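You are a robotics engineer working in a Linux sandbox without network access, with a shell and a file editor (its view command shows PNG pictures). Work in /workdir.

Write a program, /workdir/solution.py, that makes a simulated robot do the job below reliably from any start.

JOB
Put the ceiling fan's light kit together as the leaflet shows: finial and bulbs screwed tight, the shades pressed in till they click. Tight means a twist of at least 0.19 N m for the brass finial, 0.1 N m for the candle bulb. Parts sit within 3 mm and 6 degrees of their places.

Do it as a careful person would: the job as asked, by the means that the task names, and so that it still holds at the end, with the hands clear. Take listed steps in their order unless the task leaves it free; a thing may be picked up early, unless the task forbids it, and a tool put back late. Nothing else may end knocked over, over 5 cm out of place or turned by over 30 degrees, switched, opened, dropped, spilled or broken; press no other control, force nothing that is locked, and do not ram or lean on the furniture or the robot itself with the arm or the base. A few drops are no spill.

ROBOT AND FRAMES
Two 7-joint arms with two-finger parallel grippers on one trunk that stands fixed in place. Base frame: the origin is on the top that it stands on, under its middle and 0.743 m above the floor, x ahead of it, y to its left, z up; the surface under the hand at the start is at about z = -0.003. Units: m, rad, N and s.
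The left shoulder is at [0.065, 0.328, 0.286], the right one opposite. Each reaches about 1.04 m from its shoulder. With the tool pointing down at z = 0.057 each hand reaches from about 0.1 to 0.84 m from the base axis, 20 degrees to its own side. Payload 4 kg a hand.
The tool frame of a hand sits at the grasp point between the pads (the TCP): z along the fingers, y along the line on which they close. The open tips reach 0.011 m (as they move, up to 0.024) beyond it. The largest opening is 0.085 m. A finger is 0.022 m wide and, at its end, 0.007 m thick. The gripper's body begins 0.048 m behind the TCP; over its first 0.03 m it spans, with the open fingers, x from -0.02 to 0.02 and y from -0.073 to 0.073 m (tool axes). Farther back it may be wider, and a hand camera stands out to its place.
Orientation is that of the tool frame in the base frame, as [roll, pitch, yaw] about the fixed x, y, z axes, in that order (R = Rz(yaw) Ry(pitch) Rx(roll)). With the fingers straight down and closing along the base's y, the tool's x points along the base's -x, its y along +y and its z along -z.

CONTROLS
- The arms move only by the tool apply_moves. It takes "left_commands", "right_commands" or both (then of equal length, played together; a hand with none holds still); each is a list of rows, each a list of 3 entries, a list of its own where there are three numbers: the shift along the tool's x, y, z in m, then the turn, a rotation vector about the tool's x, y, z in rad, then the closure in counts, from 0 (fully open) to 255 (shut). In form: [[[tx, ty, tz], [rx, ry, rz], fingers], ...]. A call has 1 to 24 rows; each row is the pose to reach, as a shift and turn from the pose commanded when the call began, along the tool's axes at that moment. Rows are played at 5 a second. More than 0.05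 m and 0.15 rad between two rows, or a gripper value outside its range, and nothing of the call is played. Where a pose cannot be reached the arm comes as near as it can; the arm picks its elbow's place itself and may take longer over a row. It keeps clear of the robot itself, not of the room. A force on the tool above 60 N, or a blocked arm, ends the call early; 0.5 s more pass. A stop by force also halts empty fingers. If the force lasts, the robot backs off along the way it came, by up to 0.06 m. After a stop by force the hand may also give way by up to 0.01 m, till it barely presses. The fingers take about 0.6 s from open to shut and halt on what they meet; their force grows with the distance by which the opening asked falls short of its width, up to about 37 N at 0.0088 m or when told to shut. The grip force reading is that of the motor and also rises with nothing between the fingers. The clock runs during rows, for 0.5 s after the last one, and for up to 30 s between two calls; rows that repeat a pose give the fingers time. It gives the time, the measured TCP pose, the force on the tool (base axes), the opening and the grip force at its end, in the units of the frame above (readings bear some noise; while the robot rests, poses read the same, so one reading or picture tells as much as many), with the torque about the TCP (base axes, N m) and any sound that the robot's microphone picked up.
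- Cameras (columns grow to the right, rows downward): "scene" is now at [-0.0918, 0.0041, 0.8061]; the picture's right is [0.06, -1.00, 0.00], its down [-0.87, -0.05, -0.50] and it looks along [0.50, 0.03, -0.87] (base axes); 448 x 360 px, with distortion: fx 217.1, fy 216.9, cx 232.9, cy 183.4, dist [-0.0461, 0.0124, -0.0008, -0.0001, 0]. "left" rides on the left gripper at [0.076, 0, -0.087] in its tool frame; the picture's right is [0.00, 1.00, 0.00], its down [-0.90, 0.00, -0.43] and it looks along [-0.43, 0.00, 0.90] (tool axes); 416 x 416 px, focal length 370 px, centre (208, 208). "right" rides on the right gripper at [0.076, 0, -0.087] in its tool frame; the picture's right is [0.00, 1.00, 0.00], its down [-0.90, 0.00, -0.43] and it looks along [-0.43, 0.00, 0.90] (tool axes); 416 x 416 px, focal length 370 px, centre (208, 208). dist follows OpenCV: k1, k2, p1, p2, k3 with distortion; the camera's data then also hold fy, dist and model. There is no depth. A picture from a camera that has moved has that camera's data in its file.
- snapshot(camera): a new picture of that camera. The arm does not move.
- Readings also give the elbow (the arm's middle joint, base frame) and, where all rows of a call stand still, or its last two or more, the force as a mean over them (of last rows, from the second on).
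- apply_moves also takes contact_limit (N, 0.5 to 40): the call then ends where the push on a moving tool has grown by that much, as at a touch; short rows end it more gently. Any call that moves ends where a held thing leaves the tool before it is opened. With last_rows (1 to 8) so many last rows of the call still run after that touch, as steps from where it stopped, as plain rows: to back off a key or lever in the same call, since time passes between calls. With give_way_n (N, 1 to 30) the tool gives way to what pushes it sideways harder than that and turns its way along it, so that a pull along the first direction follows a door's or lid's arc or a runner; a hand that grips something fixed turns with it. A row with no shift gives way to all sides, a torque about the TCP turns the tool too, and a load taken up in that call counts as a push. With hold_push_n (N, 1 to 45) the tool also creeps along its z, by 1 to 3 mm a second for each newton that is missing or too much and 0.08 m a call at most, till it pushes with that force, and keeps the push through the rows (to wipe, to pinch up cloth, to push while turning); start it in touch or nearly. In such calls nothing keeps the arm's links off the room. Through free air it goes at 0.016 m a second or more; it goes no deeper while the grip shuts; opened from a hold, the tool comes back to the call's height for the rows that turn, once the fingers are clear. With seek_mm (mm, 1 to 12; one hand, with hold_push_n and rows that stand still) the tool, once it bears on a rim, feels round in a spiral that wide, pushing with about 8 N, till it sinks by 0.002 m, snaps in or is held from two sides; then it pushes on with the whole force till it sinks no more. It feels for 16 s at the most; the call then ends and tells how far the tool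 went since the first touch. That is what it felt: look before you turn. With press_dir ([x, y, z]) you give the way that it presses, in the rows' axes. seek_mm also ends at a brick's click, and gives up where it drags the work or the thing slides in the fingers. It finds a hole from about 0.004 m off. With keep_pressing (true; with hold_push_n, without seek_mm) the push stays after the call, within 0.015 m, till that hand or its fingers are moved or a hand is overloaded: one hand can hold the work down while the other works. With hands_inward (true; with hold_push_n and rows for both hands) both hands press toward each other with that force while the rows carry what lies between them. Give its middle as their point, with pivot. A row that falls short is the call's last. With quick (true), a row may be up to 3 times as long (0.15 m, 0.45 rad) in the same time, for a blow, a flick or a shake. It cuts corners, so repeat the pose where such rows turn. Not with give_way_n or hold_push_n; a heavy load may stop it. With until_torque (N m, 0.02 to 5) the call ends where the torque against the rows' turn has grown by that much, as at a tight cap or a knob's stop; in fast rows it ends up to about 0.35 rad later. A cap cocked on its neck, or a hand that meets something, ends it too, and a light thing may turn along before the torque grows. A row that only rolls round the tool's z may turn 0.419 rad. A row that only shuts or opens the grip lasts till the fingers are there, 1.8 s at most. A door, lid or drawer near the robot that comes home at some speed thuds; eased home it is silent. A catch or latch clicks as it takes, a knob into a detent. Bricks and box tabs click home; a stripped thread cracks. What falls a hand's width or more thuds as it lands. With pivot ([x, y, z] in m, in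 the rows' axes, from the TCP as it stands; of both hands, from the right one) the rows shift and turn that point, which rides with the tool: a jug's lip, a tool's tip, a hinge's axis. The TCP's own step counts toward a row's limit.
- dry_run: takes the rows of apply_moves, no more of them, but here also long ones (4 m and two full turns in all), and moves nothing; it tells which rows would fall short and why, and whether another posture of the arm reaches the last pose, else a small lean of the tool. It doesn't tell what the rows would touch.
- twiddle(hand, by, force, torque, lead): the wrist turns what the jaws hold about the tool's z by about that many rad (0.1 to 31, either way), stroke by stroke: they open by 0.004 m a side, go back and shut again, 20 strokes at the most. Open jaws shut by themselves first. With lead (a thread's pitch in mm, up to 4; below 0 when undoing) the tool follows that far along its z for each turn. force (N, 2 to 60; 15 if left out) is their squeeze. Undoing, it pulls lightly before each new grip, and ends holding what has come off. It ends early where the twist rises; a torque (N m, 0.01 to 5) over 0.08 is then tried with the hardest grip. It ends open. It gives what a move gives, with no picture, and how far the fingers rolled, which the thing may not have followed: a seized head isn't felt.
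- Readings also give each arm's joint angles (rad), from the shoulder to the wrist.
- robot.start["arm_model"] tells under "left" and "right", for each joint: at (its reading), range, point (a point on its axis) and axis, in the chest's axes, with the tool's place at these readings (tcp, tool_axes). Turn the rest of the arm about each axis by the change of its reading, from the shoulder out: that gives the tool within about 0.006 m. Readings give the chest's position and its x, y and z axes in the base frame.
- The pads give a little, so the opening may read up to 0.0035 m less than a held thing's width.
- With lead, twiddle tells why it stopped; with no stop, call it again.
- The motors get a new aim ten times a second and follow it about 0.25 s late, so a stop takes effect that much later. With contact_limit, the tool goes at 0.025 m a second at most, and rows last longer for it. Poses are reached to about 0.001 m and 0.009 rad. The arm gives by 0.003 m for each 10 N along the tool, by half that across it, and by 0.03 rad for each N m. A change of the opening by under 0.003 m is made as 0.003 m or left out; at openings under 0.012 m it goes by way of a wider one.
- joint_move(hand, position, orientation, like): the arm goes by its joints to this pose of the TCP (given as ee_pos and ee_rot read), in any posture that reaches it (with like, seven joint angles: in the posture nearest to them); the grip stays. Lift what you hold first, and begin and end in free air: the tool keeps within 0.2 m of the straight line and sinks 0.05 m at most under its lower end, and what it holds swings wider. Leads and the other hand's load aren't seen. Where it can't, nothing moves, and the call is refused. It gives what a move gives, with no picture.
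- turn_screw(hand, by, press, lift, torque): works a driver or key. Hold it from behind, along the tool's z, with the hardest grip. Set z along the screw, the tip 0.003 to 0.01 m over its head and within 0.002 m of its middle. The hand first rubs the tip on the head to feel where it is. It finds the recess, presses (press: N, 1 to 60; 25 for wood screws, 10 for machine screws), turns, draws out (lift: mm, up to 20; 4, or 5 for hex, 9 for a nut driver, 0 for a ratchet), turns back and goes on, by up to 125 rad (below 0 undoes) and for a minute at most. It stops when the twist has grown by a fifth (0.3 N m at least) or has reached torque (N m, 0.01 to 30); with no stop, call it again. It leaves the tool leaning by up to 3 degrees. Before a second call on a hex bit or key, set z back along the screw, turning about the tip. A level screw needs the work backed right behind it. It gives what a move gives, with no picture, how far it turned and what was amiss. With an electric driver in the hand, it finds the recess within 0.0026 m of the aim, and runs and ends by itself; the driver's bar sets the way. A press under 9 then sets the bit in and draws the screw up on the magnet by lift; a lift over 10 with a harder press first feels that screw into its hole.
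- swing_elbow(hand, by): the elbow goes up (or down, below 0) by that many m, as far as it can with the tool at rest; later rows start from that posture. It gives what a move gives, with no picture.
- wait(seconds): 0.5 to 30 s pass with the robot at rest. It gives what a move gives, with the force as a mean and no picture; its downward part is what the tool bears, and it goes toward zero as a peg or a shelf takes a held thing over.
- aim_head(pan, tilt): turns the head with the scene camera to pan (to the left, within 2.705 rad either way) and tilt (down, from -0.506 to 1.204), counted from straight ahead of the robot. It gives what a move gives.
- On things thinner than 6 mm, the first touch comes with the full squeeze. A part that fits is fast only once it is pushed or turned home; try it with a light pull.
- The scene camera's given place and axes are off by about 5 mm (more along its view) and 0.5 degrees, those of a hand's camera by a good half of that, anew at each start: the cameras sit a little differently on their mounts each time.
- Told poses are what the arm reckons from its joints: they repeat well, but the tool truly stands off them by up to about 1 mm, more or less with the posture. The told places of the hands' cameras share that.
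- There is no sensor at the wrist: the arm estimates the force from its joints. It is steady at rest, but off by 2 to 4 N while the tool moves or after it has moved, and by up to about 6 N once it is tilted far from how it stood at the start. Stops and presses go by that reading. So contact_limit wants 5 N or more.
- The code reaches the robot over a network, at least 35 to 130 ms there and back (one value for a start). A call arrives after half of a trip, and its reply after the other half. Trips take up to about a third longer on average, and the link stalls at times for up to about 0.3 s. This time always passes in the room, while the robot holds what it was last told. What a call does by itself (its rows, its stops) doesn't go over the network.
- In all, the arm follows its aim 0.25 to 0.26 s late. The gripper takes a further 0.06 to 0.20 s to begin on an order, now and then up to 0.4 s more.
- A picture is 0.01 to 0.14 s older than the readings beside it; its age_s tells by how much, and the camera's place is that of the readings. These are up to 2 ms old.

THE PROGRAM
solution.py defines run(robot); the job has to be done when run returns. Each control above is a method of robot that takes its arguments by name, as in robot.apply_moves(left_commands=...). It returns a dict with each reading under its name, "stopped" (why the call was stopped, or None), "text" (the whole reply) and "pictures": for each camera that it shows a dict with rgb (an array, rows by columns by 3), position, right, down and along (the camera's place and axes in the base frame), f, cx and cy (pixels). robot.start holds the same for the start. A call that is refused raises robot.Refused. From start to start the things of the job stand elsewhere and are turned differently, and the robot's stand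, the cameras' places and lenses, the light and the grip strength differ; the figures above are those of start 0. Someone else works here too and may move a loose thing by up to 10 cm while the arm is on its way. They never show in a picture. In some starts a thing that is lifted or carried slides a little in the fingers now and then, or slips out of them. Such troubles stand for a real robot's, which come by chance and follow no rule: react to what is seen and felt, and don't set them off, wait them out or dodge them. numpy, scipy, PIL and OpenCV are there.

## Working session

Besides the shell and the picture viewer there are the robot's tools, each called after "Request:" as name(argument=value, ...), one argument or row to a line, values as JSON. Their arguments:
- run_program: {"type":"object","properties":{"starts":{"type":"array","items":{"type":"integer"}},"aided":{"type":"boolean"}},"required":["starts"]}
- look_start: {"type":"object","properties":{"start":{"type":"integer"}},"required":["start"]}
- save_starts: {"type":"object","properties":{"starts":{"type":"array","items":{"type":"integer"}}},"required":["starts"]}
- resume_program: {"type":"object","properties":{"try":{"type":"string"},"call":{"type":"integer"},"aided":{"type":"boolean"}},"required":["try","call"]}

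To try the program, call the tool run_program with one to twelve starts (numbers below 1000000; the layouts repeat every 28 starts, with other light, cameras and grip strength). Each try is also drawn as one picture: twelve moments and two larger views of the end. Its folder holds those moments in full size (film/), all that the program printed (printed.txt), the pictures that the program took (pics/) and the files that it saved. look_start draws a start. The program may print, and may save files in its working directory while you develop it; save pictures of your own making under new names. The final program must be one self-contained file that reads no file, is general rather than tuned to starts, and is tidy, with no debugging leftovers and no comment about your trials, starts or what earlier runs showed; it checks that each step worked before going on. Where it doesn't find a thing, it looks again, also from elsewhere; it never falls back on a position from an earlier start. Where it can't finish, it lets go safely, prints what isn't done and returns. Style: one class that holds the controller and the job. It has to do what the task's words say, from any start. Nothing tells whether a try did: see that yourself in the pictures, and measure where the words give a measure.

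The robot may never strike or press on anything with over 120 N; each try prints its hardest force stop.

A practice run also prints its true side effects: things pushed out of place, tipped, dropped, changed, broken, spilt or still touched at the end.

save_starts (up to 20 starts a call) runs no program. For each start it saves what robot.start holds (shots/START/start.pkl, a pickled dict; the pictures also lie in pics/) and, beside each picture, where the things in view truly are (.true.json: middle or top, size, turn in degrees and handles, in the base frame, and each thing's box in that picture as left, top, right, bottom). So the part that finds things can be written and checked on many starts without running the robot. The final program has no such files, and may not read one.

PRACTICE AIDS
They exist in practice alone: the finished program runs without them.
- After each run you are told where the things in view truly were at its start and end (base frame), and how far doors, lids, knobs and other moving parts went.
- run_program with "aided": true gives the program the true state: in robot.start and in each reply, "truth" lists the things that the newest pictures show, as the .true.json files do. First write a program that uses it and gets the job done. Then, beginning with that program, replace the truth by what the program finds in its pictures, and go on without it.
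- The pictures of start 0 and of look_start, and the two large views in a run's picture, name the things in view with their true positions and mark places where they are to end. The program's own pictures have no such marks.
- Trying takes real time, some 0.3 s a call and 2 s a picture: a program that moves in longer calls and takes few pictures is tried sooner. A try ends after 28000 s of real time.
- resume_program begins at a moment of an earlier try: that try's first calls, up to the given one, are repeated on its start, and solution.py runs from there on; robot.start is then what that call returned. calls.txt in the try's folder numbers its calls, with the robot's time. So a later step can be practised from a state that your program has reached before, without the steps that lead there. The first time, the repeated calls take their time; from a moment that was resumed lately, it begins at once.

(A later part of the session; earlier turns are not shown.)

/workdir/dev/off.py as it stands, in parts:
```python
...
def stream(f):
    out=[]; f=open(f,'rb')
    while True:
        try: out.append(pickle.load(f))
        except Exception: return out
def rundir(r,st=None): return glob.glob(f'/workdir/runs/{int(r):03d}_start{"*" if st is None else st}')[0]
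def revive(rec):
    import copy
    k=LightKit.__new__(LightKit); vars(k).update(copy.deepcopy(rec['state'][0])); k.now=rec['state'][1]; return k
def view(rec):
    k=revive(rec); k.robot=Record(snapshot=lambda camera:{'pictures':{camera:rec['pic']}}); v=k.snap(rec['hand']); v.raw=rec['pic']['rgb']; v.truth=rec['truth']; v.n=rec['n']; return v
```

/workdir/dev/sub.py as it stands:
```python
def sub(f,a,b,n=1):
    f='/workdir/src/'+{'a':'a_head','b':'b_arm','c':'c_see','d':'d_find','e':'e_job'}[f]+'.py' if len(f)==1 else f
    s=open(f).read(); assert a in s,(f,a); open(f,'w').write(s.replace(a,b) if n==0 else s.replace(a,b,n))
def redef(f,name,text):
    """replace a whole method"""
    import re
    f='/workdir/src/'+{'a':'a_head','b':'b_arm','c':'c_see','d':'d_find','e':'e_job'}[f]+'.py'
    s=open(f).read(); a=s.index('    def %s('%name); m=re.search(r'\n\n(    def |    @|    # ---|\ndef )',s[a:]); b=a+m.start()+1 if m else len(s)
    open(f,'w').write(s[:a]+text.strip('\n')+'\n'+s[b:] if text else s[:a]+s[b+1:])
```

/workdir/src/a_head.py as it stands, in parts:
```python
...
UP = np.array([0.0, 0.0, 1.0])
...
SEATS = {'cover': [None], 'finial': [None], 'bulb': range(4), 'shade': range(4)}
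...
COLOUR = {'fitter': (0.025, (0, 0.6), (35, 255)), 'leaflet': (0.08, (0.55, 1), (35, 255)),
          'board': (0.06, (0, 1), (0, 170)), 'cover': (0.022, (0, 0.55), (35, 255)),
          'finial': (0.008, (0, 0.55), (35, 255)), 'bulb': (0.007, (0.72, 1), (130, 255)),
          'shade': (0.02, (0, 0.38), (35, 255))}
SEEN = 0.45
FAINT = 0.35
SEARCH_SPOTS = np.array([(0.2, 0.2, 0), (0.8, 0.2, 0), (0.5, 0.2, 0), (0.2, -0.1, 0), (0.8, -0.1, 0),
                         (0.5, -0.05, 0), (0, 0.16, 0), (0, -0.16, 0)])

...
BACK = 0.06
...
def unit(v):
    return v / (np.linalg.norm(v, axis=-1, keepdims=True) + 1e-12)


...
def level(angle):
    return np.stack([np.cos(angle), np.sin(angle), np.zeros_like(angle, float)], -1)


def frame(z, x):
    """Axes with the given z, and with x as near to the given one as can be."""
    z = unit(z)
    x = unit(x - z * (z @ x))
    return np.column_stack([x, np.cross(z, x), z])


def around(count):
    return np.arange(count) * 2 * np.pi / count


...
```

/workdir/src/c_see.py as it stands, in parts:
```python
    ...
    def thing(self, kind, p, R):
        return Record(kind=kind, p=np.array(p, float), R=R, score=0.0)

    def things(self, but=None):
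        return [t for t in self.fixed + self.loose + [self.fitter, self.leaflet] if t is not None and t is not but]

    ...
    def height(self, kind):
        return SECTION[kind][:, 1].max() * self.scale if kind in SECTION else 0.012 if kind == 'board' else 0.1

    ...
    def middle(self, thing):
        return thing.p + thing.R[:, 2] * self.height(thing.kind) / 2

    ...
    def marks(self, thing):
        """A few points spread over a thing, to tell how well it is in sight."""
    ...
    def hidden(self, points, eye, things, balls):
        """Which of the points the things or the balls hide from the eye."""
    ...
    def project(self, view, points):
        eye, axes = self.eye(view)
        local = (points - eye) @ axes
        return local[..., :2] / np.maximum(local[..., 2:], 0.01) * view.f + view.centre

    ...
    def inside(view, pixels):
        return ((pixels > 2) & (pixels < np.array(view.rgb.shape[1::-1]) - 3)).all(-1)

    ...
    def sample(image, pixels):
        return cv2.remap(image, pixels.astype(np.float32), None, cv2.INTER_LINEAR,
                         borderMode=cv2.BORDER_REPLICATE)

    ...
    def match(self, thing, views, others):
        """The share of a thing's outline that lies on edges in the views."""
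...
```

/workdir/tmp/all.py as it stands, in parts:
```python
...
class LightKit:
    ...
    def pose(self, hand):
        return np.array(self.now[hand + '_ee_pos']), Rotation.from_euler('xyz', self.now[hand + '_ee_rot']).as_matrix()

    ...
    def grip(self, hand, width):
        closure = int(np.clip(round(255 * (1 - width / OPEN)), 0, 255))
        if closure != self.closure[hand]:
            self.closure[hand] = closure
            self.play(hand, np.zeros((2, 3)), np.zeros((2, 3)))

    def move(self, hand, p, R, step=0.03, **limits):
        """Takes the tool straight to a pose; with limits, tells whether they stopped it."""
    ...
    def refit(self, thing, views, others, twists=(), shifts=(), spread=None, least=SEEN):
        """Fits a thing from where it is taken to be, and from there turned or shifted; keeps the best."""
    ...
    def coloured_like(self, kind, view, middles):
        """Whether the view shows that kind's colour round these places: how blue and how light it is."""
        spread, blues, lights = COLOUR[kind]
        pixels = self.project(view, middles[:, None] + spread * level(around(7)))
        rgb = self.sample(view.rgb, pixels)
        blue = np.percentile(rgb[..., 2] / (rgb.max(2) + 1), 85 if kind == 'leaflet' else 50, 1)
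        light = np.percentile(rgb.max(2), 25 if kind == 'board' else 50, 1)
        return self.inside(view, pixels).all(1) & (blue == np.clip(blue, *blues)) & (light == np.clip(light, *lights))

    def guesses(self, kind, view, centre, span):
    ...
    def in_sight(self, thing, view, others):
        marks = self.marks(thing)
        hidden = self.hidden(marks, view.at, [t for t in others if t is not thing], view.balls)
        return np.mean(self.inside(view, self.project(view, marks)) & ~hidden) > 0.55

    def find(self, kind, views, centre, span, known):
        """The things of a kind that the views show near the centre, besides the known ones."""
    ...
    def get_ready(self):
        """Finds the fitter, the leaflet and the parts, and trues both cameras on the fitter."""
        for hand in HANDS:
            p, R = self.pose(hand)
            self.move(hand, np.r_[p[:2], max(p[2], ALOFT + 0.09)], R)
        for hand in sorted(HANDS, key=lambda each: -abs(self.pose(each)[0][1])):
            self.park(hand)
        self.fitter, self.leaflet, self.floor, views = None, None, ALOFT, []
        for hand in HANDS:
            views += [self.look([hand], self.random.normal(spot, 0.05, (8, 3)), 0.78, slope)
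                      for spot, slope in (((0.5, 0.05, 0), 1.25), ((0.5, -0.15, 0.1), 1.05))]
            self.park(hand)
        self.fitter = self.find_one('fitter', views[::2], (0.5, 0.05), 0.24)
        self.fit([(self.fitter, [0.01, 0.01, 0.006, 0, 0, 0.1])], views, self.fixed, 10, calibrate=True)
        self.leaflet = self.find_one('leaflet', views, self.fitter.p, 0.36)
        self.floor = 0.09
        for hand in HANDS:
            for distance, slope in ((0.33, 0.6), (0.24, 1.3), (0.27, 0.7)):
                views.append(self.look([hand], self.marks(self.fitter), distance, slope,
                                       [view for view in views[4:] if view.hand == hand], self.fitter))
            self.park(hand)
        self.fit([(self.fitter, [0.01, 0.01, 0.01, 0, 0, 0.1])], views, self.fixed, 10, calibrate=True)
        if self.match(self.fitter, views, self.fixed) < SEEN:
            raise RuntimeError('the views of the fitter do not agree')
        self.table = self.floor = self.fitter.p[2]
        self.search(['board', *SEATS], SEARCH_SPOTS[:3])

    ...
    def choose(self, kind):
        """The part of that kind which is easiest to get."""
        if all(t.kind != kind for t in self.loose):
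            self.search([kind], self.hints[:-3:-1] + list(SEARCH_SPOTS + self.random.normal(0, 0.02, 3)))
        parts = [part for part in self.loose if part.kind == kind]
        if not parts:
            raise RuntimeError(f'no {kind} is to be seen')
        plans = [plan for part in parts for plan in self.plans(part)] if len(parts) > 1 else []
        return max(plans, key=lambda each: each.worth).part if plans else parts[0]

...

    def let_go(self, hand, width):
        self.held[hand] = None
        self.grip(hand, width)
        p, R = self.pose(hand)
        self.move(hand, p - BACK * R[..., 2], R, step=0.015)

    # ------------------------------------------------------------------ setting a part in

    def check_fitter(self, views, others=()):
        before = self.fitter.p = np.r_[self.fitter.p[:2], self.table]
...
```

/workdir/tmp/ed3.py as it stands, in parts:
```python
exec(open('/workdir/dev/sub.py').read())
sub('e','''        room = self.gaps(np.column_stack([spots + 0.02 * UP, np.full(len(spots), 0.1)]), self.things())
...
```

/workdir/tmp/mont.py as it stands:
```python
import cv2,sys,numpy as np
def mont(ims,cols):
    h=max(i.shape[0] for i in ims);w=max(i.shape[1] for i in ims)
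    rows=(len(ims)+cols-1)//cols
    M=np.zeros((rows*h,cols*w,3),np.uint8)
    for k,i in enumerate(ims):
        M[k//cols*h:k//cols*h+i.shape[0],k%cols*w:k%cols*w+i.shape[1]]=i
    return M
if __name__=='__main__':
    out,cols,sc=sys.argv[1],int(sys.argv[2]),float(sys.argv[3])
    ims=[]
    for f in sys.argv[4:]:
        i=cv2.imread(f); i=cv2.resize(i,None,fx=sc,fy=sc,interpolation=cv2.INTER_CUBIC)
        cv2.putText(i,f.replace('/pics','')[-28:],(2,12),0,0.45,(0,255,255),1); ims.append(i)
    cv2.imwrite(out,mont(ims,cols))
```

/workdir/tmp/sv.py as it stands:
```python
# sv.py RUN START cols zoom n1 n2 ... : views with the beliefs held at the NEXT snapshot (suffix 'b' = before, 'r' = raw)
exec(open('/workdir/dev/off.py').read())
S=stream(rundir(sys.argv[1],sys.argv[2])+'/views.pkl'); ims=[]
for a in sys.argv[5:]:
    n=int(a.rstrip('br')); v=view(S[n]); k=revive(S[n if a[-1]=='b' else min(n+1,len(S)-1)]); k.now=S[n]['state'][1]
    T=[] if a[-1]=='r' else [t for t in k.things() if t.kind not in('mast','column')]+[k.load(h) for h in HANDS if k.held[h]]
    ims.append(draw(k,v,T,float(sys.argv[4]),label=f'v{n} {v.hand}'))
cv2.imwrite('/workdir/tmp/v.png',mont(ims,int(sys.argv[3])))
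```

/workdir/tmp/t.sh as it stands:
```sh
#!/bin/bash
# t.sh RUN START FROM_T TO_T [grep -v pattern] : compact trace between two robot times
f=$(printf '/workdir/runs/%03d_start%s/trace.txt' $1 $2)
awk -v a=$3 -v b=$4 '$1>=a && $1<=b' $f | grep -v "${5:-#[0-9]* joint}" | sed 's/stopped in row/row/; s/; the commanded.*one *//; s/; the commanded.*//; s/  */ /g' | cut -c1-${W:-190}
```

```bash
cd /workdir && tmp/t.sh 45 118 1618 1740 '#[0-9]* joint\|off'; echo; W=150 tmp/t.sh 45 124 262 420 'off\|fitter\|refit <\(bulb\|board\)\|#[0-9]* joint'; echo;  W=150 tmp/t.sh 45 124 1605 1800 'off\|fitter\|refit <\(bulb\|board\)\|#[0-9]* joint'
```

```text
1626.3 163 snap right v127 [ 0.429 -0.067 0.238] [-0. 0.96 -0.3 ]
1626.3 163 snap left v128 [0.51 0.243 0.307] [-0.32 -0.36 -0.87]
1626.3 164 refit <fitter [0.4859 0.1109 0.0433] [0.79 0.61 0. ] 0.69> [v126 v127 v128] True
1626.3 165 refit <shade [0.4309 0.1826 0.1816] [-0.01 0.02 1. ] 0.69> [v126 v127 v128] True
1626.3 165 measure_load left [v126 v127 v128] -> <shade [0.4309 0.1825 0.1817] [-0.01 0.02 1. ] 0.69>
1629.2 165 #620 apply l [0.4686, 0.1735, 0.2152] F[1.5, 2.0, 1.3] M0.19 w0.0043 rows1 
1630.0 165 #621 apply l [0.4678, 0.1747, 0.2098] F[1.3, 0.9, 3.2] M0.14 w0.0043 rows1 
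1633.7 165 #622 apply l [0.4691, 0.1741, 0.133] F[1.9, 2.1, 1.7] M0.21 w0.0043 rows16 
1635.7 165 #623 apply l [0.4682, 0.1741, 0.1165] F[1.6, 3.1, 5.8] M0.12 w0.0043 rows7 
1635.7 165 has_dropped <shade [0.4296 0.184 0.0762] [0. 0. 1.] 0.00> 1 -> True
1635.7 165 snap right v129 [ 0.429 -0.067 0.238] [-0. 0.96 -0.3 ]
1635.7 165 refit <fitter [0.4854 0.1101 0.0436] [0.8 0.6 0. ] 0.67> [v129] True
1635.7 165 gauge <shade [0.43 0.1836 0.0771] [ 0. -0.01 1. ] 0.78> 1 [v129] -> True
1635.7 165 has_dropped <shade [0.43 0.1836 0.0771] [ 0. -0.01 1. ] 0.78> 1 -> True
1635.7 165 >let_go left 0.0149
1637.5 165 #625 apply l [0.4686, 0.174, 0.116] F[3.4, 1.7, 4.6] M0.08 w0.0149 rows2 
1638.9 165 #626 apply l [0.4834, 0.1693, 0.1729] F[0.7, 1.9, 2.7] M-0.01 w0.0149 rows4 
1638.9 165 snap right v130 [ 0.429 -0.067 0.238] [-0. 0.96 -0.3 ]
1638.9 166 refit <fitter [0.4846 0.1113 0.0434] [0.79 0.61 0. ] 0.66> [v130] True
1638.9 166 gauge <shade [0.4283 0.1842 0.1673] [ 0. -0.02 1. ] 0.31> 1 [v130] -> False
1638.9 166 !set_in RuntimeError('the shade did not stay in its seat')
1638.9 166 >take_stock
1638.9 166 >withdraw
1664.1 166 #633 apply l [0.4478, 0.2246, 0.3704] F[-0.1, 0.8, 3.5] M0.1 w0.0853 rows2 
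1664.1 166 snap left v131 [0.448 0.223 0.487] [ 0.09 -0.25 -0.96]
1671.3 166 snap left v132 [ 0.484 -0.114 0.442] [ 0. 0.5 -0.87]
1671.3 167 refit <fitter [0.4846 0.1127 0.0439] [0.79 0.62 0. ] 0.64> [v131 v132] True
1679.4 167 snap left v133 [0.492 0.379 0.202] [-0.26 -0.81 -0.52]
1683.0 167 snap left v134 [0.563 0.085 0.249] [-0.56 0.41 -0.72]
1686.4 168 refit <fitter [0.4843 0.1127 0.0429] [0.78 0.62 0. ] 0.60> [v133 v134] True
1686.4 168 gauge <shade [0.4273 0.1853 0.0765] [-0. 0. 1.] 0.75> 1 [v133 v134] -> True
1686.4 168 has_dropped <shade [0.4273 0.1853 0.0765] [-0. 0. 1.] 0.75> 1 -> True
1686.4 168 STEP at call 642 scale 0.978 table -0.0071
1686.4 168 >press shade 1
1696.9 168 #644 apply l [0.4265, 0.1843, 0.2004] F[1.0, 2.2, 2.4] M0.07 w0.0397 rows2 
1696.9 168 snap left v135 [0.388 0.251 0.288] [ 0.22 -0.37 -0.9 ]
1696.9 169 refit <fitter [0.4841 0.1128 0.0432] [0.79 0.61 0. ] 0.68> [v135] True
1698.4 169 #646 apply l [0.428, 0.1851, 0.1596] F[1.0, 1.1, 3.7] M0.07 w0.0397 rows2 
1701.6 169 #647 apply l [0.427, 0.1852, 0.1012] F[0.2, 2.9, 6.0] M0.15 w0.0397 rows13 
1702.6 169 #648 apply l [0.4276, 0.185, 0.1001] F[-2.7, 2.9, 10.3] M0.14 w0.0397 rows2 
1703.5 169 #649 apply l [0.4277, 0.1852, 0.1001] F[-2.9, 2.6, 16.0] M0.14 w0.0397 rows2 
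1704.5 169 #650 apply l [0.4279, 0.1852, 0.0998] F[-4.4, 3.3, 22.7] M0.14 w0.0392 rows2 
1705.5 169 #651 apply l [0.4273, 0.1856, 0.0986] F[-6.2, 2.8, 27.9] M0.12 w0.0392 rows2 snap
1707.0 169 #652 apply l [0.4272, 0.1853, 0.0988] F[0.1, 2.1, 1.3] M0.14 w0.0397 rows5 
1709.4 169 #653 apply l [0.4271, 0.1856, 0.2016] F[-0.2, -0.7, 1.8] M-0.08 w0.0397 rows9 
1709.4 169 STEP at call 653 scale 0.978 table -0.0071
1709.4 169 plans <shade [0.8684 0.1181 0.0395] [0. 0. 1.] 0.72> 12 [plan(19.3 left direct=True z=[ 0.52 -0.14 -0.84] lean=33)]
1709.4 170 plans <shade [0.9236 0.3215 0.0402] [-0. 0. 1.] 0.72> 8 [plan(19.2 left direct=True z=[ 0.53 0.14 -0.84] lean=33)]
1709.4 170 >fetch <shade [0.8684 0.1181 0.0395] [0. 0. 1.] 0.72>
1709.4 170 plans <shade [0.8684 0.1181 0.0395] [0. 0. 1.] 0.72> 12 [plan(19.4 left direct=True z=[ 0.54 -0.01 -0.84] lean=33)]
1723.0 171 #656 apply l [0.7806, 0.1439, 0.1077] F[-0.4, 0.9, -1.2] M-0.01 w0.0848 rows2 
1723.0 171 snap left v136 [0.714 0.116 0.199] [ 0.7 -0. -0.72]
1730.1 171 snap left v137 [0.869 0.271 0.199] [-0. -0.7 -0.72]
1730.1 171 refit <shade [0.8681 0.1178 0.0397] [-0. -0. 1.] 0.72> [v136 v137] True
1730.1 171 refit <shade [0.8681 0.1178 0.0397] [-0. -0. 1.] 0.72> [v136 v137] True
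1730.1 172 plans <shade [0.8681 0.1178 0.0397] [-0. -0. 1.] 0.72> 12 [plan(19.6 left direct=True z=[ 0.47 -0.27 -0.84] lean=33)]
1733.1 172 #661 apply l [0.8412, 0.1817, 0.1292] F[1.4, -0.3, 1.1] M0.0 w0.02 rows2 
1735.4 172 snap left v138 [0.866 0.196 0.239] [ 0.05 -0.25 -0.97]
1735.4 172 refit <shade [0.868 0.1178 0.0396] [-0. -0. 1.] 0.74> [v136 v137 v138] True
1737.2 172 #664 apply l [0.8475, 0.1699, 0.1166] F[0.4, -2.0, 0.5] M0.35 w0.02 rows1 
1739.8 172 #665 apply l [0.8687, 0.1576, 0.078] F[-0.3, -1.9, 2.1] M0.29 w0.02 rows10 

 265.8 52 snap left v26 [0.224 0.2 0.156] [-0. 0.7 -0.71]
 265.8 53 refit <finial [0.2238 0.339 0.0156] [0.19 0.98 0.01] 0.71> [v25 v26] True
 265.8 53 found no shade
 265.8 53 refit <finial [0.2238 0.339 0.0156] [0.19 0.98 0.01] 0.71> [v25 v26] True
 265.8 53 plans <finial [0.2238 0.339 0.0156] [0.19 0.98 0.01] 0.71> 7 [plan(11.2 left direct=True z=[-0.13 -0.69 -0.71] lean=45)]
 268.1 53 #88 apply l [0.251, 0.2901, 0.0875] F[1.0, 3.1, 1.5] M0.23 w0.0313 rows2 
 277.7 53 snap left v27 [0.234 0.392 0.19 ] [-0.06 -0.32 -0.95]
 277.7 53 refit <finial [0.2243 0.3388 0.0157] [0.19 0.98 0.01] 0.68> [v25 v26 v27] True
 278.6 53 #92 apply l [0.2305, 0.3758, 0.0637] F[1.3, -0.7, 0.6] M0.14 w0.0313 rows1 
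 281.2 53 #93 apply l [0.2255, 0.3446, 0.0316] F[1.2, 0.1, -0.1] M0.09 w0.0313 rows10 
 282.3 53 #94 apply l [0.2256, 0.3448, 0.0317] F[1.2, -0.1, -0.2] M0.08 w0.0252 rows2 
 284.1 53 #95 apply l [0.2258, 0.3452, 0.0915] F[1.6, -1.2, -0.8] M-0.09 w0.0252 rows6 
 284.1 53 >set_in left
 284.1 53 !call Refused('it found no way there; nothing moved')
 286.1 53 !set_in RuntimeError('the finial is not between the fingers')
 286.1 53 >take_stock
 286.1 53 >withdraw
 286.1 53 >let_go left 0.0100
 287.3 53 #97 apply l [0.2736, 0.3459, 0.0896] F[1.2, -0.2, 0.0] M-0.05 w0.0099 rows2 
 288.7 53 #98 apply l [0.2796, 0.3809, 0.1394] F[0.4, 1.0, 1.4] M-0.03 w0.0099 rows4 
 306.6 54 #103 apply l [0.4405, 0.2487, 0.3782] F[2.6, 0.0, 1.5] M-0.18 w0.0847 rows2 
 306.6 54 snap left v28 [0.418 0.227 0.49 ] [ 0.25 -0.08 -0.96]
 312.0 54 snap left v29 [0.665 0.372 0.447] [-0.29 -0.4 -0.87]
 314.6 54 STEP at call 107 scale 0.978 table -0.0028
 314.6 54 >search [finial] [..]
 318.0 54 snap left v30 [0.377 0.418 0.451] [-0.22 -0.15 -0.96]
 328.6 54 snap left v31 [0.084 0.483 0.405] [ 0.4 -0.29 -0.87]
 328.6 56 found no shade
 328.6 58 found <finial [0.2774 0.3276 0.0129] [0.34 0.94 0.04] 0.55>
 334.3 58 >fetch <finial [0.2774 0.3276 0.0129] [0.34 0.94 0.04] 0.55>
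 334.3 58 plans <finial [0.2774 0.3276 0.0129] [0.34 0.94 0.04] 0.55> 3 [plan(9.9 left direct=True z=[-0.27 -0.75 -0.61] lean=35)]
 337.4 58 snap left v32 [0.277 0.464 0.154] [ 0. -0.7 -0.72]
 348.1 59 snap left v33 [0.389 0.244 0.155] [-0.57 0.41 -0.71]
 348.1 59 refit <finial [0.2763 0.3291 0.0154] [ 0.38 0.93 -0.01] 0.70> [v32 v33] True
 348.1 59 found no shade
 348.1 59 refit <finial [0.2763 0.3291 0.0155] [ 0.38 0.93 -0. ] 0.71> [v32 v33] True
 348.1 59 plans <finial [0.2763 0.3291 0.0155] [ 0.38 0.93 -0. ] 0.71> 7 [plan(11.7 left direct=True z=[-0.27 -0.66 -0.71] lean=45)]
 350.4 59 #117 apply l [0.3331, 0.3195, 0.0852] F[1.3, 1.2, -0.2] M0.1 w0.032 rows2 
 356.1 59 snap left v34 [0.339 0.48 0.08 ] [-0.36 -0.87 -0.33]
 356.1 59 refit <finial [0.2763 0.3293 0.0154] [ 0.38 0.92 -0.01] 0.72> [v32 v33 v34] True
 357.1 59 #120 apply l [0.2909, 0.3646, 0.0627] F[-0.3, 0.8, 1.2] M0.15 w0.032 rows1 
 359.6 59 #121 apply l [0.2791, 0.3353, 0.0314] F[1.0, 1.6, 1.4] M0.08 w0.032 rows10 
 361.4 59 #122 apply l [0.2791, 0.3354, 0.0314] F[0.7, 1.6, 1.5] M0.09 w0.0255 rows2 
 362.9 59 #123 apply l [0.279, 0.3358, 0.0909] F[1.3, 0.5, -2.4] M-0.13 w0.0255 rows5 
 362.9 59 >set_in left
 362.9 60 !call Refused('it found no way there; nothing moved')
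 382.8 62 #128 apply r [0.5599, 0.0174, 0.2591] F[-0.7, 0.0, 0.0] M-0.05 w0.0853 rows2 
 382.8 62 snap right v35 [ 0.614 -0.059 0.327] [-0.22 0.66 -0.72]
 384.2 62 #130 apply l [0.5273, 0.2073, 0.1179] F[0.6, -0.6, -0.1] M0.1 w0.0252 rows3 
 388.4 63 snap right v36 [0.476 0.023 0.157] [ 0.29 0.91 -0.3 ]
 395.7 64 snap right v37 [0.693 0.076 0.224] [-0.69 0.5 -0.52]
 395.7 64 snap left v38 [0.525 0.215 0.234] [ 0.09 -0.33 -0.94]
 395.7 65 refit <finial [0.532 0.1916 0.1121] [ 0. -0.01 1. ] 0.72> [v36 v37 v38] True
 395.7 66 measure_load left [v36 v37 v38] -> <finial [0.5319 0.1921 0.112 ] [ 0. -0.01 1. ] 0.72>
 398.0 66 #137 apply l [0.5276, 0.2075, 0.1112] F[1.1, 0.0, 0.4] M0.05 w0.0252 rows1 
 398.8 66 #138 apply l [0.5273, 0.2075, 0.1063] F[0.7, -0.7, 0.2] M0.19 w0.0252 rows1 
 400.1 66 #139 apply l [0.528, 0.2068, 0.0986] F[-0.5, 0.4, 4.3] M0.17 w0.0252 rows4 
 400.1 66 has_dropped <finial [0.5327 0.1915 0.0925] [0. 0. 1.] 0.00> None -> True
 400.1 66 snap right v39 [0.693 0.076 0.224] [-0.69 0.5 -0.52]
 400.1 66 gauge <finial [0.5318 0.1918 0.0916] [-0. 0. 1.] 0.72> None [v39] -> True
 400.1 66 has_dropped <finial [0.5318 0.1918 0.0916] [-0. 0. 1.] 0.72> None -> True
 400.1 66 >let_go left 0.0362
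 402.3 66 #141 apply l [0.528, 0.2068, 0.0986] F[0.5, -0.5, 0.3] M0.18 w0.036 rows2 
 403.9 66 #142 apply l [0.5162, 0.2476, 0.1374] F[1.4, -3.0, -0.2] M0.1 w0.036 rows5 
 403.9 66 snap right v40 [0.693 0.076 0.224] [-0.69 0.5 -0.52]
 403.9 66 gauge <finial [0.5317 0.1918 0.0914] [0. 0. 1.] 0.68> None [v40] -> True
 403.9 66 has_dropped <finial [0.5317 0.1918 0.0914] [0. 0. 1.] 0.68> None -> True
 403.9 66 STEP at call 143 scale 0.978 table -0.0028
 403.9 66 >screw finial None
 409.5 66 #145 apply r [0.5935, 0.115, 0.1804] F[0.8, 0.7, 0.6] M0.16 w0.0632 rows2 

1606.7 160 #620 apply l [0.7484, 0.1875, 0.1223] F[2.1, -0.7, -0.5] M-0.06 w0.0792 rows2 
1615.8 160 snap left v124 [0.687 0.126 0.188] [ 0.39 -0.09 -0.91]
1615.8 161 refit <shade [0.7532 0.1183 0.031 ] [ 0.19 -0.97 0.17] 0.72> [v122 v123 v124] True
1616.8 161 #624 apply l [0.7414, 0.0929, 0.0782] F[1.5, 0.3, 2.4] M0.06 w0.0792 rows1 
1619.4 161 #625 apply l [0.7533, 0.1074, 0.0357] F[4.0, -0.5, 3.2] M0.18 w0.0792 rows10 
1621.2 161 #626 apply l [0.7536, 0.1071, 0.0369] F[4.3, -0.1, 5.3] M0.18 w0.0748 rows2 
1623.3 161 #627 apply l [0.753, 0.1067, 0.0967] F[2.0, -0.2, 1.5] M-0.01 w0.0 rows5 row 5 (left hand): the held thing left the tool
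1623.3 161 !move RuntimeError('the shade is not between the fingers')
1623.3 161 !fetch RuntimeError('the shade is not between the fingers')
1623.3 161 >take_stock
1623.3 161 >withdraw
1623.3 161 >let_go left 0.0100
1624.6 161 #628 apply l [0.7534, 0.1067, 0.0967] F[1.7, 0.0, 2.5] M0.05 w0.0099 rows2 
1626.0 161 #629 apply l [0.7354, 0.0869, 0.1518] F[1.5, 0.1, 1.9] M-0.02 w0.0099 rows4 
1642.0 161 #632 apply l [0.4221, 0.2261, 0.3789] F[0.8, 0.6, 1.1] M0.05 w0.0847 rows2 
1642.0 161 snap left v125 [0.408 0.198 0.491] [ 0.27 -0. -0.96]
1645.9 161 snap left v126 [0.661 0.38 0.447] [-0.29 -0.4 -0.87]
1648.8 161 STEP at call 636 scale 0.978 table -0.0028
1648.8 161 >search [shade] [..]
1652.6 162 snap left v127 [0.652 0.031 0.451] [ 0.21 0.16 -0.96]
1658.5 162 snap left v128 [0.754 0.339 0.406] [-0. -0.49 -0.87]
1658.5 164 found no shade
1666.4 164 snap right v129 [0.746 0.033 0.449] [-0. 0.27 -0.96]
1669.9 164 snap right v130 [0.522 0.233 0.404] [ 0.47 -0.16 -0.87]
1669.9 166 found no shade
1681.9 166 snap left v131 [0.245 0.096 0.451] [-0.08 0.26 -0.96]
1687.3 167 snap left v132 [0.28 0.44 0.405] [-0.16 -0.47 -0.87]
1687.3 168 found no shade
1695.9 168 snap left v133 [0.688 0.255 0.451] [ 0.25 -0.08 -0.96]
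1699.9 168 snap left v134 [ 0.614 -0.049 0.335] [ 0.41 0.56 -0.72]
1699.9 170 found <shade [0.8721 0.4104 0.0456] [-0. 0. 1.] 0.76>
1711.6 170 snap left v135 [0.387 0.177 0.452] [ 0.25 0.08 -0.96]
1716.8 170 snap left v136 [0.645 0.406 0.406] [-0.29 -0.4 -0.87]
1716.8 173 found no shade
1727.0 173 snap left v137 [0.28 0.018 0.452] [-0.16 -0.21 -0.96]
1733.0 173 snap left v138 [ 0.206 -0.318 0.405] [-0. 0.5 -0.86]
1733.0 173 found no shade
1743.6 174 snap right v139 [ 0.682 -0.081 0.45 ] [ 0.27 -0. -0.96]
1750.0 174 snap right v140 [ 0.807 -0.315 0.404] [ 0. 0.5 -0.87]
1750.0 175 found no shade
1757.3 175 snap left v141 [0.546 0.085 0.451] [-0.09 -0.25 -0.96]
1763.1 175 snap left v142 [ 0.434 -0.256 0.405] [ 0.15 0.47 -0.87]
1763.1 177 found no shade
1778.2 178 snap right v143 [0.125 0.218 0.45 ] [-0.26 -0.08 -0.96]
1787.3 178 snap right v144 [ 0.27 -0.015 0.334] [-0.56 0.41 -0.72]
1787.3 178 found no shade
1798.6 178 snap left v145 [ 0.131 -0.145 0.451] [-0.27 0.01 -0.96]
```

```bash
cd /workdir && W=150 tmp/t.sh 45 124 1798 2100 'off\|fitter\|#[0-9]* joint\|snap\|has_drop' | grep -A22 "found <" | head -80;  python tmp/sv.py 45 118 2 1.1 129 130; cp tmp/v.png tmp/v1.png; python tmp/sv.py 45 124 4 1.1 124r 127r 128r 129r 130r 133r 134r 139r; python -c "
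import cv2,numpy as np
a,b=cv2.imread('tmp/v1.png'),cv2.imread('tmp/v.png'); a=np.pad(a,((0,0),(0,b.shape[1]-a.shape[1]),(0,0))); cv2.imwrite('tmp/v.png',np.vstack([a,b]))"
```

```text
1917.5 193 found <shade [0.9858 0.3285 0.0321] [0.92 0.35 0.19] 0.63>
1921.9 193 >fetch <shade [0.9858 0.3285 0.0321] [0.92 0.35 0.19] 0.63>
1921.9 193 plans <shade [0.9858 0.3285 0.0321] [0.92 0.35 0.19] 0.63> 4 [plan(-2.3 left direct=False z=[ 0.71 -0.07 -0.7 ] lean=120)]
1934.4 194 refit <shade [0.9879 0.3281 0.0323] [0.93 0.34 0.16] 0.72> [v159 v160] True
1934.4 194 refit <shade [0.988 0.3281 0.0323] [0.93 0.34 0.16] 0.73> [v159 v160] True
1934.4 194 plans <shade [0.988 0.3281 0.0323] [0.93 0.34 0.16] 0.73> 4 [plan(-1.8 left direct=False z=[ 0.7 -0.09 -0.71] lean=120)]
1936.2 194 #750 apply l [0.9128, 0.3819, 0.0999] F[2.0, -2.2, 2.5] M0.03 w0.0799 rows2 
1944.4 194 refit <shade [0.9878 0.328 0.0322] [0.93 0.34 0.16] 0.71> [v159 v160 v161] True
1945.5 195 #754 apply l [0.9649, 0.3355, 0.0664] F[2.2, -2.2, 2.6] M0.04 w0.0799 rows1 
1948.0 195 #755 apply l [0.996, 0.331, 0.0345] F[3.6, -0.3, 3.6] M-0.15 w0.0799 rows9 
1949.8 195 #756 apply l [0.9959, 0.3312, 0.0347] F[3.3, -0.4, 3.3] M-0.13 w0.0745 rows2 
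1951.6 195 #757 apply l [0.9966, 0.3312, 0.094] F[0.2, -1.3, 1.0] M0.07 w0.0745 rows5 
1951.6 195 >set_in left
1951.6 195 >put_down left
1951.6 195 plans <shade [0.78 0.24 0.0362] [ 0.3 -0.93 0.2 ] 0.00> 12 [plan(16.1 left direct=True z=[ 0.22 0.14 -0.97] lean=75)]
1959.6 195 #759 apply l [0.7829, 0.2312, 0.0585] F[1.0, 0.9, 0.0] M0.04 w0.0745 rows2 
1962.0 195 #760 apply l [0.7828, 0.2312, 0.0407] F[2.2, 0.2, 2.0] M-0.08 w0.0745 rows12 row 9 (left hand): the force on the tool changed by as much as
1962.0 195 >let_go left 0.0824
1963.1 195 #761 apply l [0.7828, 0.2312, 0.0407] F[2.4, 0.2, 2.3] M-0.08 w0.0833 rows2 
1964.7 195 #762 apply l [0.7702, 0.2688, 0.0862] F[1.2, -2.8, 1.3] M0.02 w0.0833 rows5 
1964.7 195 STEP at call 762 scale 0.978 table -0.0028
1964.7 195 >fetch <shade [0.7803 0.2395 0.0379] [ 0.3 -0.93 0.2 ] 0.00>
1964.7 195 plans <shade [0.7803 0.2395 0.0379] [ 0.3 -0.93 0.2 ] 0.00> 12 [plan(15.4 left direct=True z=[ 0.22 0.14 -0.97] lean=75)]
```

View /workdir/tmp/v.png

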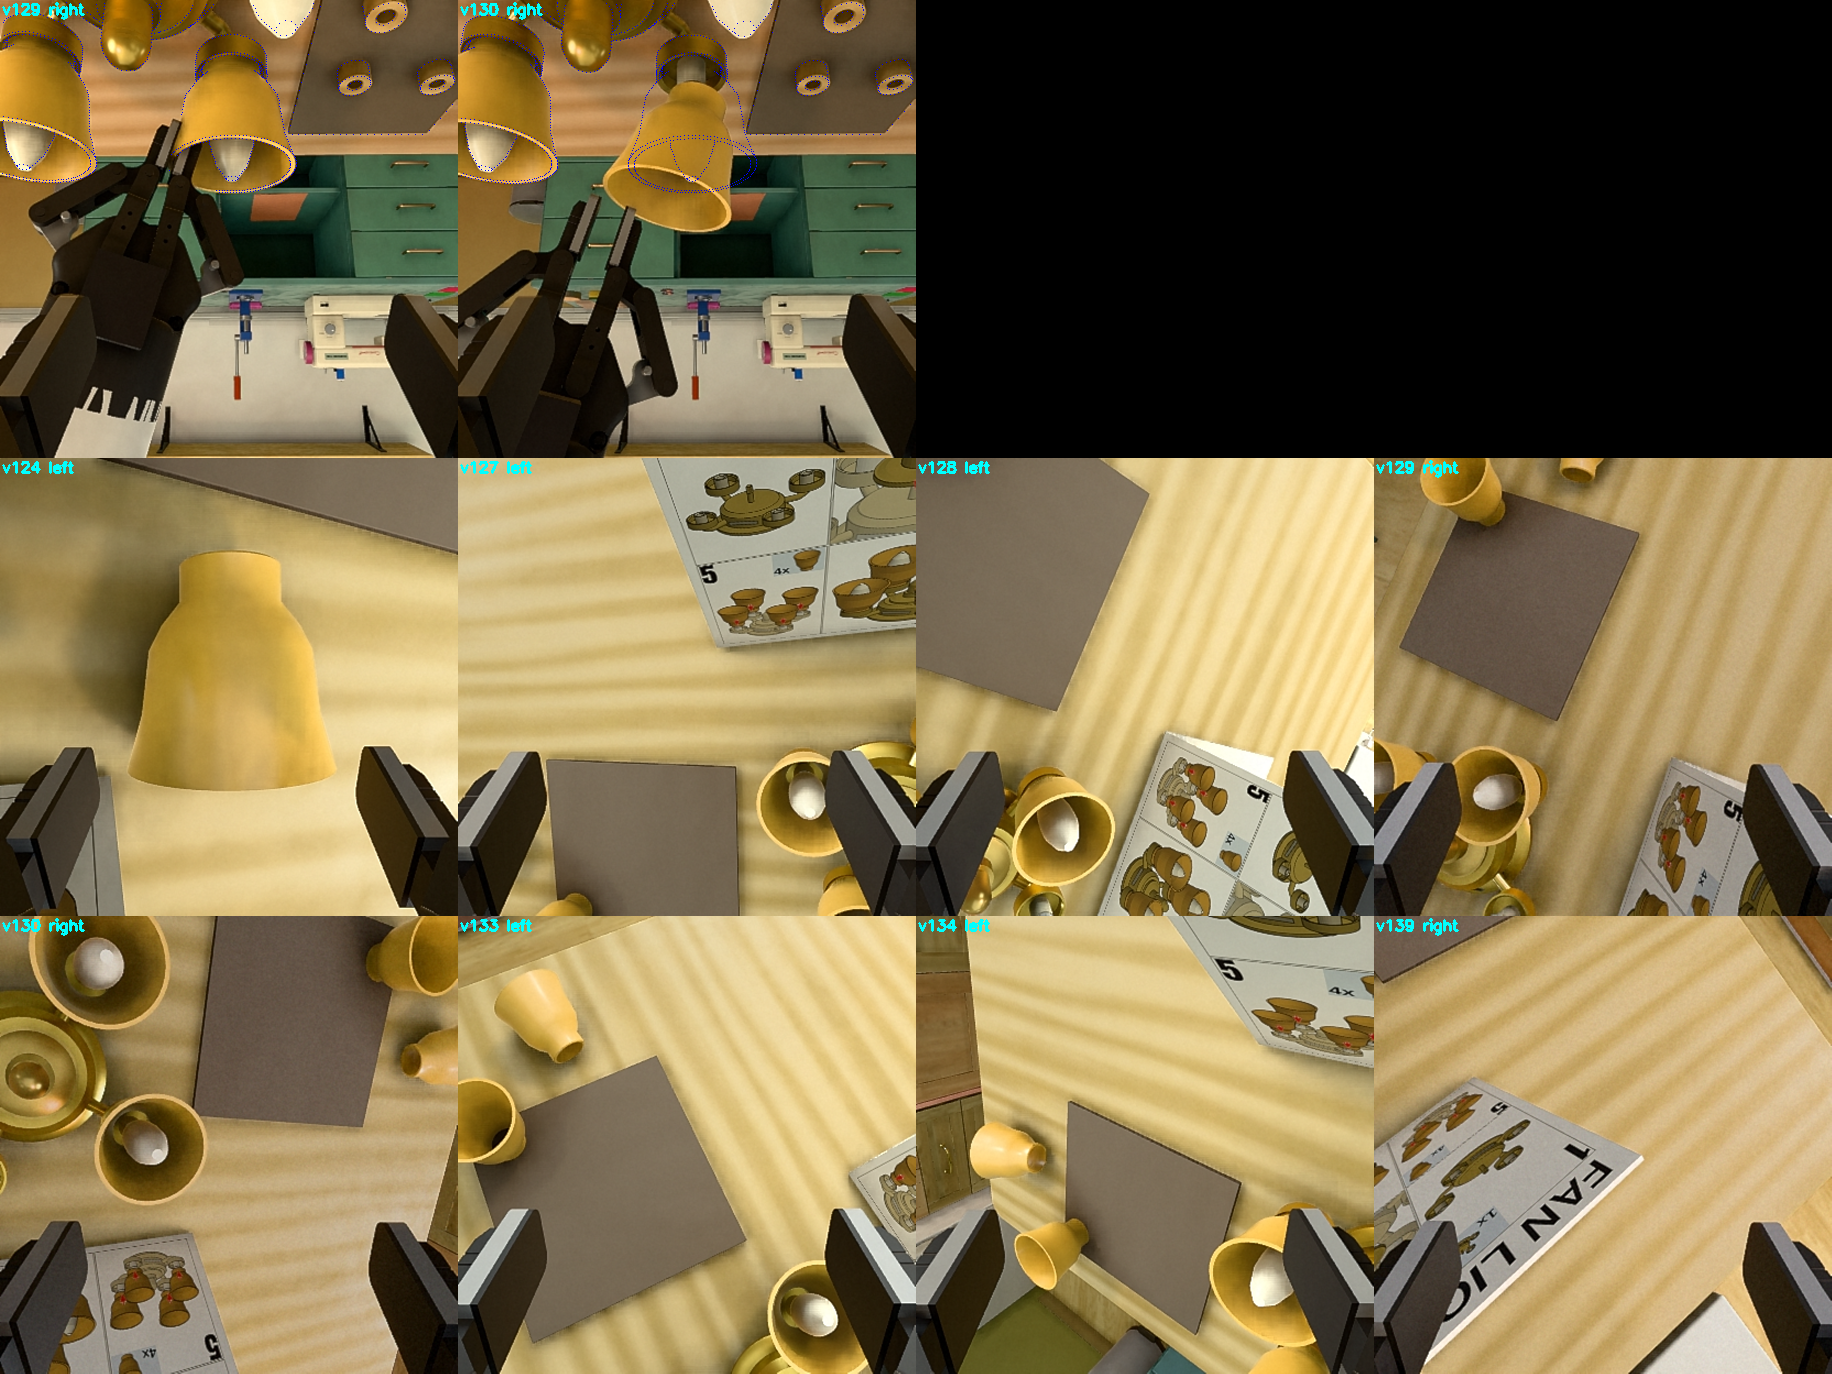

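```bash
cd /workdir && W=170 tmp/t.sh 45 112 1100 1125 'off'; cat > tmp/miss.py <<'E'
exec(open('/workdir/dev/off.py').read())
S=stream(rundir(45,124)+'/views.pkl'); k=revive(S[134]); V=[view(S[133]),view(S[134])]
R=frame(np.array([0.93,0.34,0.16]),UP); m=np.array([0.988,0.328,0.0323]); x=k.thing('shade',m-R[:,2]*k.height('shade')/2,R)
for v in V:
    rgb=k.sample(v.rgb,k.project(v,m[None,None]+0.02*level(around(7))))[0]; print(rgb[:,2]/(rgb.max(1)+1),k.coloured_like('shade',v,m[None]),k.in_sight(x,v,k.things()))
print(k.refit(x,V,k.things()),x.score)
# colour statistics of all well-placed things
import collections
C=collections.defaultdict(list)
for d in sorted(glob.glob('runs/04[45]_start*')):
    for r in stream(d+'/views.pkl')[10::2]:
        k=revive(r); v=None
        for t in k.loose:
            if t.score>0.6 and t.kind!='board':
                v=v or view(r)
                if k.in_sight(t,v,k.things()) and k.inside(v,k.project(v,k.marks(t))).all() and not k.hidden(k.marks(t),v.at,k.things(t),v.balls).any() and k.match(t,[v],k.things())>0.5:
                    rgb=k.sample(v.rgb,k.project(v,k.middle(t)[None,None]+COLOUR[t.kind][0]*level(around(7))))[0]
                    C[t.kind,abs(t.R[2,2])>.7].append((np.median(rgb[:,2]/(rgb.max(1)+1)),np.median(rgb.max(1))))
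for c in sorted(C): print(c,len(C[c]),np.percentile(C[c],[0,1,5,50,95,99,100],axis=0).T.round(2).tolist())
E
python tmp/miss.py
```

```text
1101.1 108 #415 joint l [0.5152, 0.1699, 0.258] dq 0.02 q[-0.07 0.44 -0.02 1.67 -0.71 1.16 0.35] 
1101.1 108 snap left v83 [0.59 0.226 0.328] [-0.41 -0.56 -0.72]
1101.1 108 refit <fitter [0.4332 0.014 0.0485] [0.73 0.69 0. ] 0.67> [v83] True
1102.5 108 #417 apply r [0.3609, -0.034, 0.1249] F[1.0, -0.4, 0.7] M-0.14 w0.0293 rows3 
1106.0 110 #418 joint l [0.4292, 0.0814, 0.152] dq 0.00 q[-0.05 0.78 -0. 1.95 -1.15 1.21 0.79] 
1106.0 110 snap left v84 [0.517 0.156 0.17 ] [-0.56 -0.77 -0.3 ]
1108.9 111 #420 joint l [0.5149, 0.1705, 0.2586] dq 0.01 q[-0.07 0.44 -0.01 1.67 -0.71 1.16 0.35] 
1112.0 111 #421 joint l [0.3857, -0.0723, 0.3175] dq 0.04 q[ 0.86 0.38 -0.04 1.36 0.01 1.23 0.04] 
1112.0 111 snap left v85 [ 0.422 -0.122 0.417] [-0.16 0.22 -0.96]
1112.0 111 snap right v86 [0.306 0.062 0.093] [ 0.5 -0.86 0.01]
1112.0 111 refit <fitter [0.433 0.0135 0.0483] [0.73 0.69 0. ] 0.66> [v84 v85 v86] True
1112.0 112 refit <bulb [ 0.3692 -0.0484 0.1134] [0. 0.03 1. ] 0.68> [v84 v85 v86] True
1112.0 112 measure_load right [v84 v85 v86] -> <bulb [ 0.3692 -0.0486 0.1136] [0. 0.03 1. ] 0.68>
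1114.1 112 #424 apply r [0.3606, -0.0323, 0.1177] F[1.6, -0.2, 0.7] M-0.07 w0.0293 rows1 
1114.8 112 #425 apply r [0.3606, -0.0324, 0.1149] F[0.6, 0.3, -0.7] M0.01 w0.0293 rows1 
1116.4 112 #426 apply r [0.3598, -0.0335, 0.1011] F[0.5, -0.6, 0.7] M0.11 w0.0293 rows5 
1116.4 112 has_dropped <bulb [ 0.3681 -0.0479 0.0884] [0.01 0. 1. ] 0.00> 2 -> True
1116.4 112 snap left v87 [ 0.422 -0.121 0.417] [-0.16 0.22 -0.96]
1116.4 112 refit <fitter [0.4321 0.0128 0.0486] [0.73 0.69 0. ] 0.71> [v87] True
1116.4 112 gauge <bulb [ 0.3681 -0.0482 0.0903] [0. 0.01 1. ] 0.75> 2 [v87] -> True
1116.4 112 has_dropped <bulb [ 0.3681 -0.0482 0.0903] [0. 0.01 1. ] 0.75> 2 -> True
1116.4 112 >let_go right 0.0409
1117.9 112 #428 apply r [0.3598, -0.0335, 0.101] F[0.1, -0.4, 0.1] M0.08 w0.0407 rows2 
1119.2 112 #429 apply r [0.333, 0.0135, 0.1274] F[0.9, -2.3, 1.9] M0.12 w0.0407 rows4 
1119.2 112 snap left v88 [ 0.422 -0.121 0.417] [-0.16 0.22 -0.96]
1119.2 113 refit <fitter [0.432 0.0127 0.0487] [0.73 0.69 0. ] 0.72> [v88] True
1119.2 113 gauge <bulb [ 0.3682 -0.0482 0.0906] [-0. 0. 1.] 0.80> 2 [v88] -> True
1119.2 113 has_dropped <bulb [ 0.3682 -0.0482 0.0906] [-0. 0. 1.] 0.80> 2 -> True
1119.2 113 STEP at call 430 scale 0.936 table -0.0019
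1119.2 113 >screw bulb 2
1119.2 113 >hold_fitter 2 [ 0.368 -0.0479 0.1102] 0.0434
1119.2 125 !hold_fitter RuntimeError('there is no clear way for the right arm')
1119.2 125 !screw RuntimeError('there is no clear way for the right arm')
1119.2 125 >take_stock
1119.2 125 >withdraw
[0.5227 0.392  0.321  0.2881 0.4832 0.4035 0.4858] [False] True
[0.5292 0.5065 0.368  0.3897 0.5664 0.404  0.421 ] [False] True
True 0.6499699063474434
('bulb', np.False_) 190 [[0.71, 0.75, 0.79, 0.88, 0.96, 0.99, 0.99], [149.34, 168.94, 184.98, 226.21, 254.55, 254.81, 254.86]]
('cover', np.True_) 36 [[0.11, 0.14, 0.2, 0.33, 0.43, 0.46, 0.47], [82.03, 82.71, 85.62, 139.91, 204.06, 214.09, 217.42]]
('finial', np.False_) 24 [[0.04, 0.06, 0.09, 0.23, 0.41, 0.44, 0.44], [85.35, 87.52, 95.52, 120.06, 165.19, 172.69, 174.23]]
('finial', np.True_) 19 [[0.01, 0.01, 0.01, 0.07, 0.2, 0.21, 0.21], [92.08, 92.61, 94.71, 108.34, 119.95, 122.21, 122.78]]
('shade', np.False_) 5 [[0.26, 0.26, 0.26, 0.33, 0.39, 0.4, 0.4], [150.85, 151.6, 154.59, 170.47, 202.0, 204.16, 204.7]]
('shade', np.True_) 196 [[0.0, 0.01, 0.01, 0.14, 0.21, 0.24, 0.26], [82.78, 88.43, 94.27, 140.22, 176.02, 188.63, 211.18]]
```

```bash
cd /workdir && cat > tmp/e.py <<'E'
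exec(open('/workdir/dev/sub.py').read())
redef('e','let_go','''
    def let_go(self, hand, width):
        """Opens a hand and draws it back; from a pinched wall it goes along that wall."""
        held, self.held[hand] = self.held[hand], None
        way = unit(held.R[:, 2] * [1, 0, 1]) if held and held.grip.out else -UP
        self.grip(hand, width)
        p, R = self.pose(hand)
        self.move(hand, p + BACK * R @ way, R, step=0.015)
''')
sub('a',"'bulb': (0.007, (0.72, 1), (130, 255))","'bulb': (0.007, (0.7, 1), (130, 255))")
sub('a',"'shade': (0.02, (0, 0.38), (35, 255))","'shade': (0.02, (0, 0.5), (35, 255))")
sub('a','''SEARCH_SPOTS = np.array([(0.2, 0.2, 0), (0.8, 0.2, 0), (0.5, 0.2, 0), (0.2, -0.1, 0), (0.8, -0.1, 0),
                         (0.5, -0.05, 0), (0, 0.16, 0), (0, -0.16, 0)])''','''SEARCH_SPOTS = np.array([(0.2, 0.2), (0.8, 0.2), (0.5, 0.05), (0.82, 0.38), (0.8, -0.1), (0.2, -0.1),
                         (0.42, 0.35), (0, 0.16), (0, -0.16)])''')
sub('e','self.random.normal(0, 0.02, 3)','self.random.normal(0, 0.02, 2)')
sub('d',"SEARCH_SPOTS[:3]","SEARCH_SPOTS")
sub('d','''        return self.inside(view, pixels).all(1) & (blue == np.clip(blue, *blues)) & (light == np.clip(light, *lights))
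''','''        amiss = np.abs(blue - np.clip(blue, *blues)) + np.abs(light - np.clip(light, *lights)) / 255
        return self.inside(view, pixels).all(1) & (amiss <= 0.05 * min(self.tries, 3))
''')
sub('d','''        """Whether the view shows that kind's colour round these places: how blue and how light it is."""
''','''        """Whether the view shows that kind's colour round these places; each vain try makes it less strict."""
''')
E
python tmp/e.py; cat > tmp/fp.py <<'E'
exec(open('/workdir/dev/off.py').read())
S=stream(rundir(45,124)+'/views.pkl')
for n in range(127,147,2):
  for tries in (0,3):
    k=revive(S[n+1]); V=[view(S[n]),view(S[n+1])]; k.tries=tries; k.loose=[t for t in k.loose if t.kind=='board']
    a=V[0].axes[:,2]; c=V[0].at-a*V[0].at[2]/a[2]; t=time.time()
    print(n,tries,np.round(c[:2],2),[(kind,np.round(k.middle(x)[:2],2).tolist(),round(x.score,2)) for kind in SEATS for x in k.find(kind,V,c,0.24,k.things())],'%.0f s'%(time.time()-t),flush=True)
E
timeout 570 python tmp/fp.py
```

```text
127 0 [0.75 0.1 ] [('finial', [0.54, 0.15], 0.48)] 9 s
127 3 [0.75 0.1 ] [] 23 s
129 0 [0.75 0.16] [] 9 s
129 3 [0.75 0.16] [] 21 s
131 0 [0.21 0.22] [] 6 s
131 3 [0.21 0.22] [] 23 s
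133 0 [0.81 0.22] [('finial', [0.58, 0.22], 0.45), ('shade', [0.87, 0.41], 0.76), ('shade', [0.99, 0.33], 0.64)] 7 s
133 3 [0.81 0.22] [('finial', [0.58, 0.22], 0.45), ('shade', [0.87, 0.41], 0.76), ('shade', [0.99, 0.33], 0.64)] 22 s
135 0 [0.51 0.22] [] 10 s
135 3 [0.51 0.22] [] 22 s
137 0 [ 0.21 -0.08] [] 7 s
137 3 [ 0.21 -0.08] [] 22 s
139 0 [ 0.81 -0.08] [] 9 s
139 3 [ 0.81 -0.08] [] 21 s
141 0 [ 0.51 -0.03] [] 12 s
141 3 [ 0.51 -0.03] [] 19 s
143 0 [0.   0.18] [] 7 s
143 3 [0.   0.18] [('finial', [-0.03, 0.32], 0.47)] 21 s
145 0 [ 0.01 -0.14] [] 7 s
145 3 [ 0.01 -0.14] [] 22 s
```

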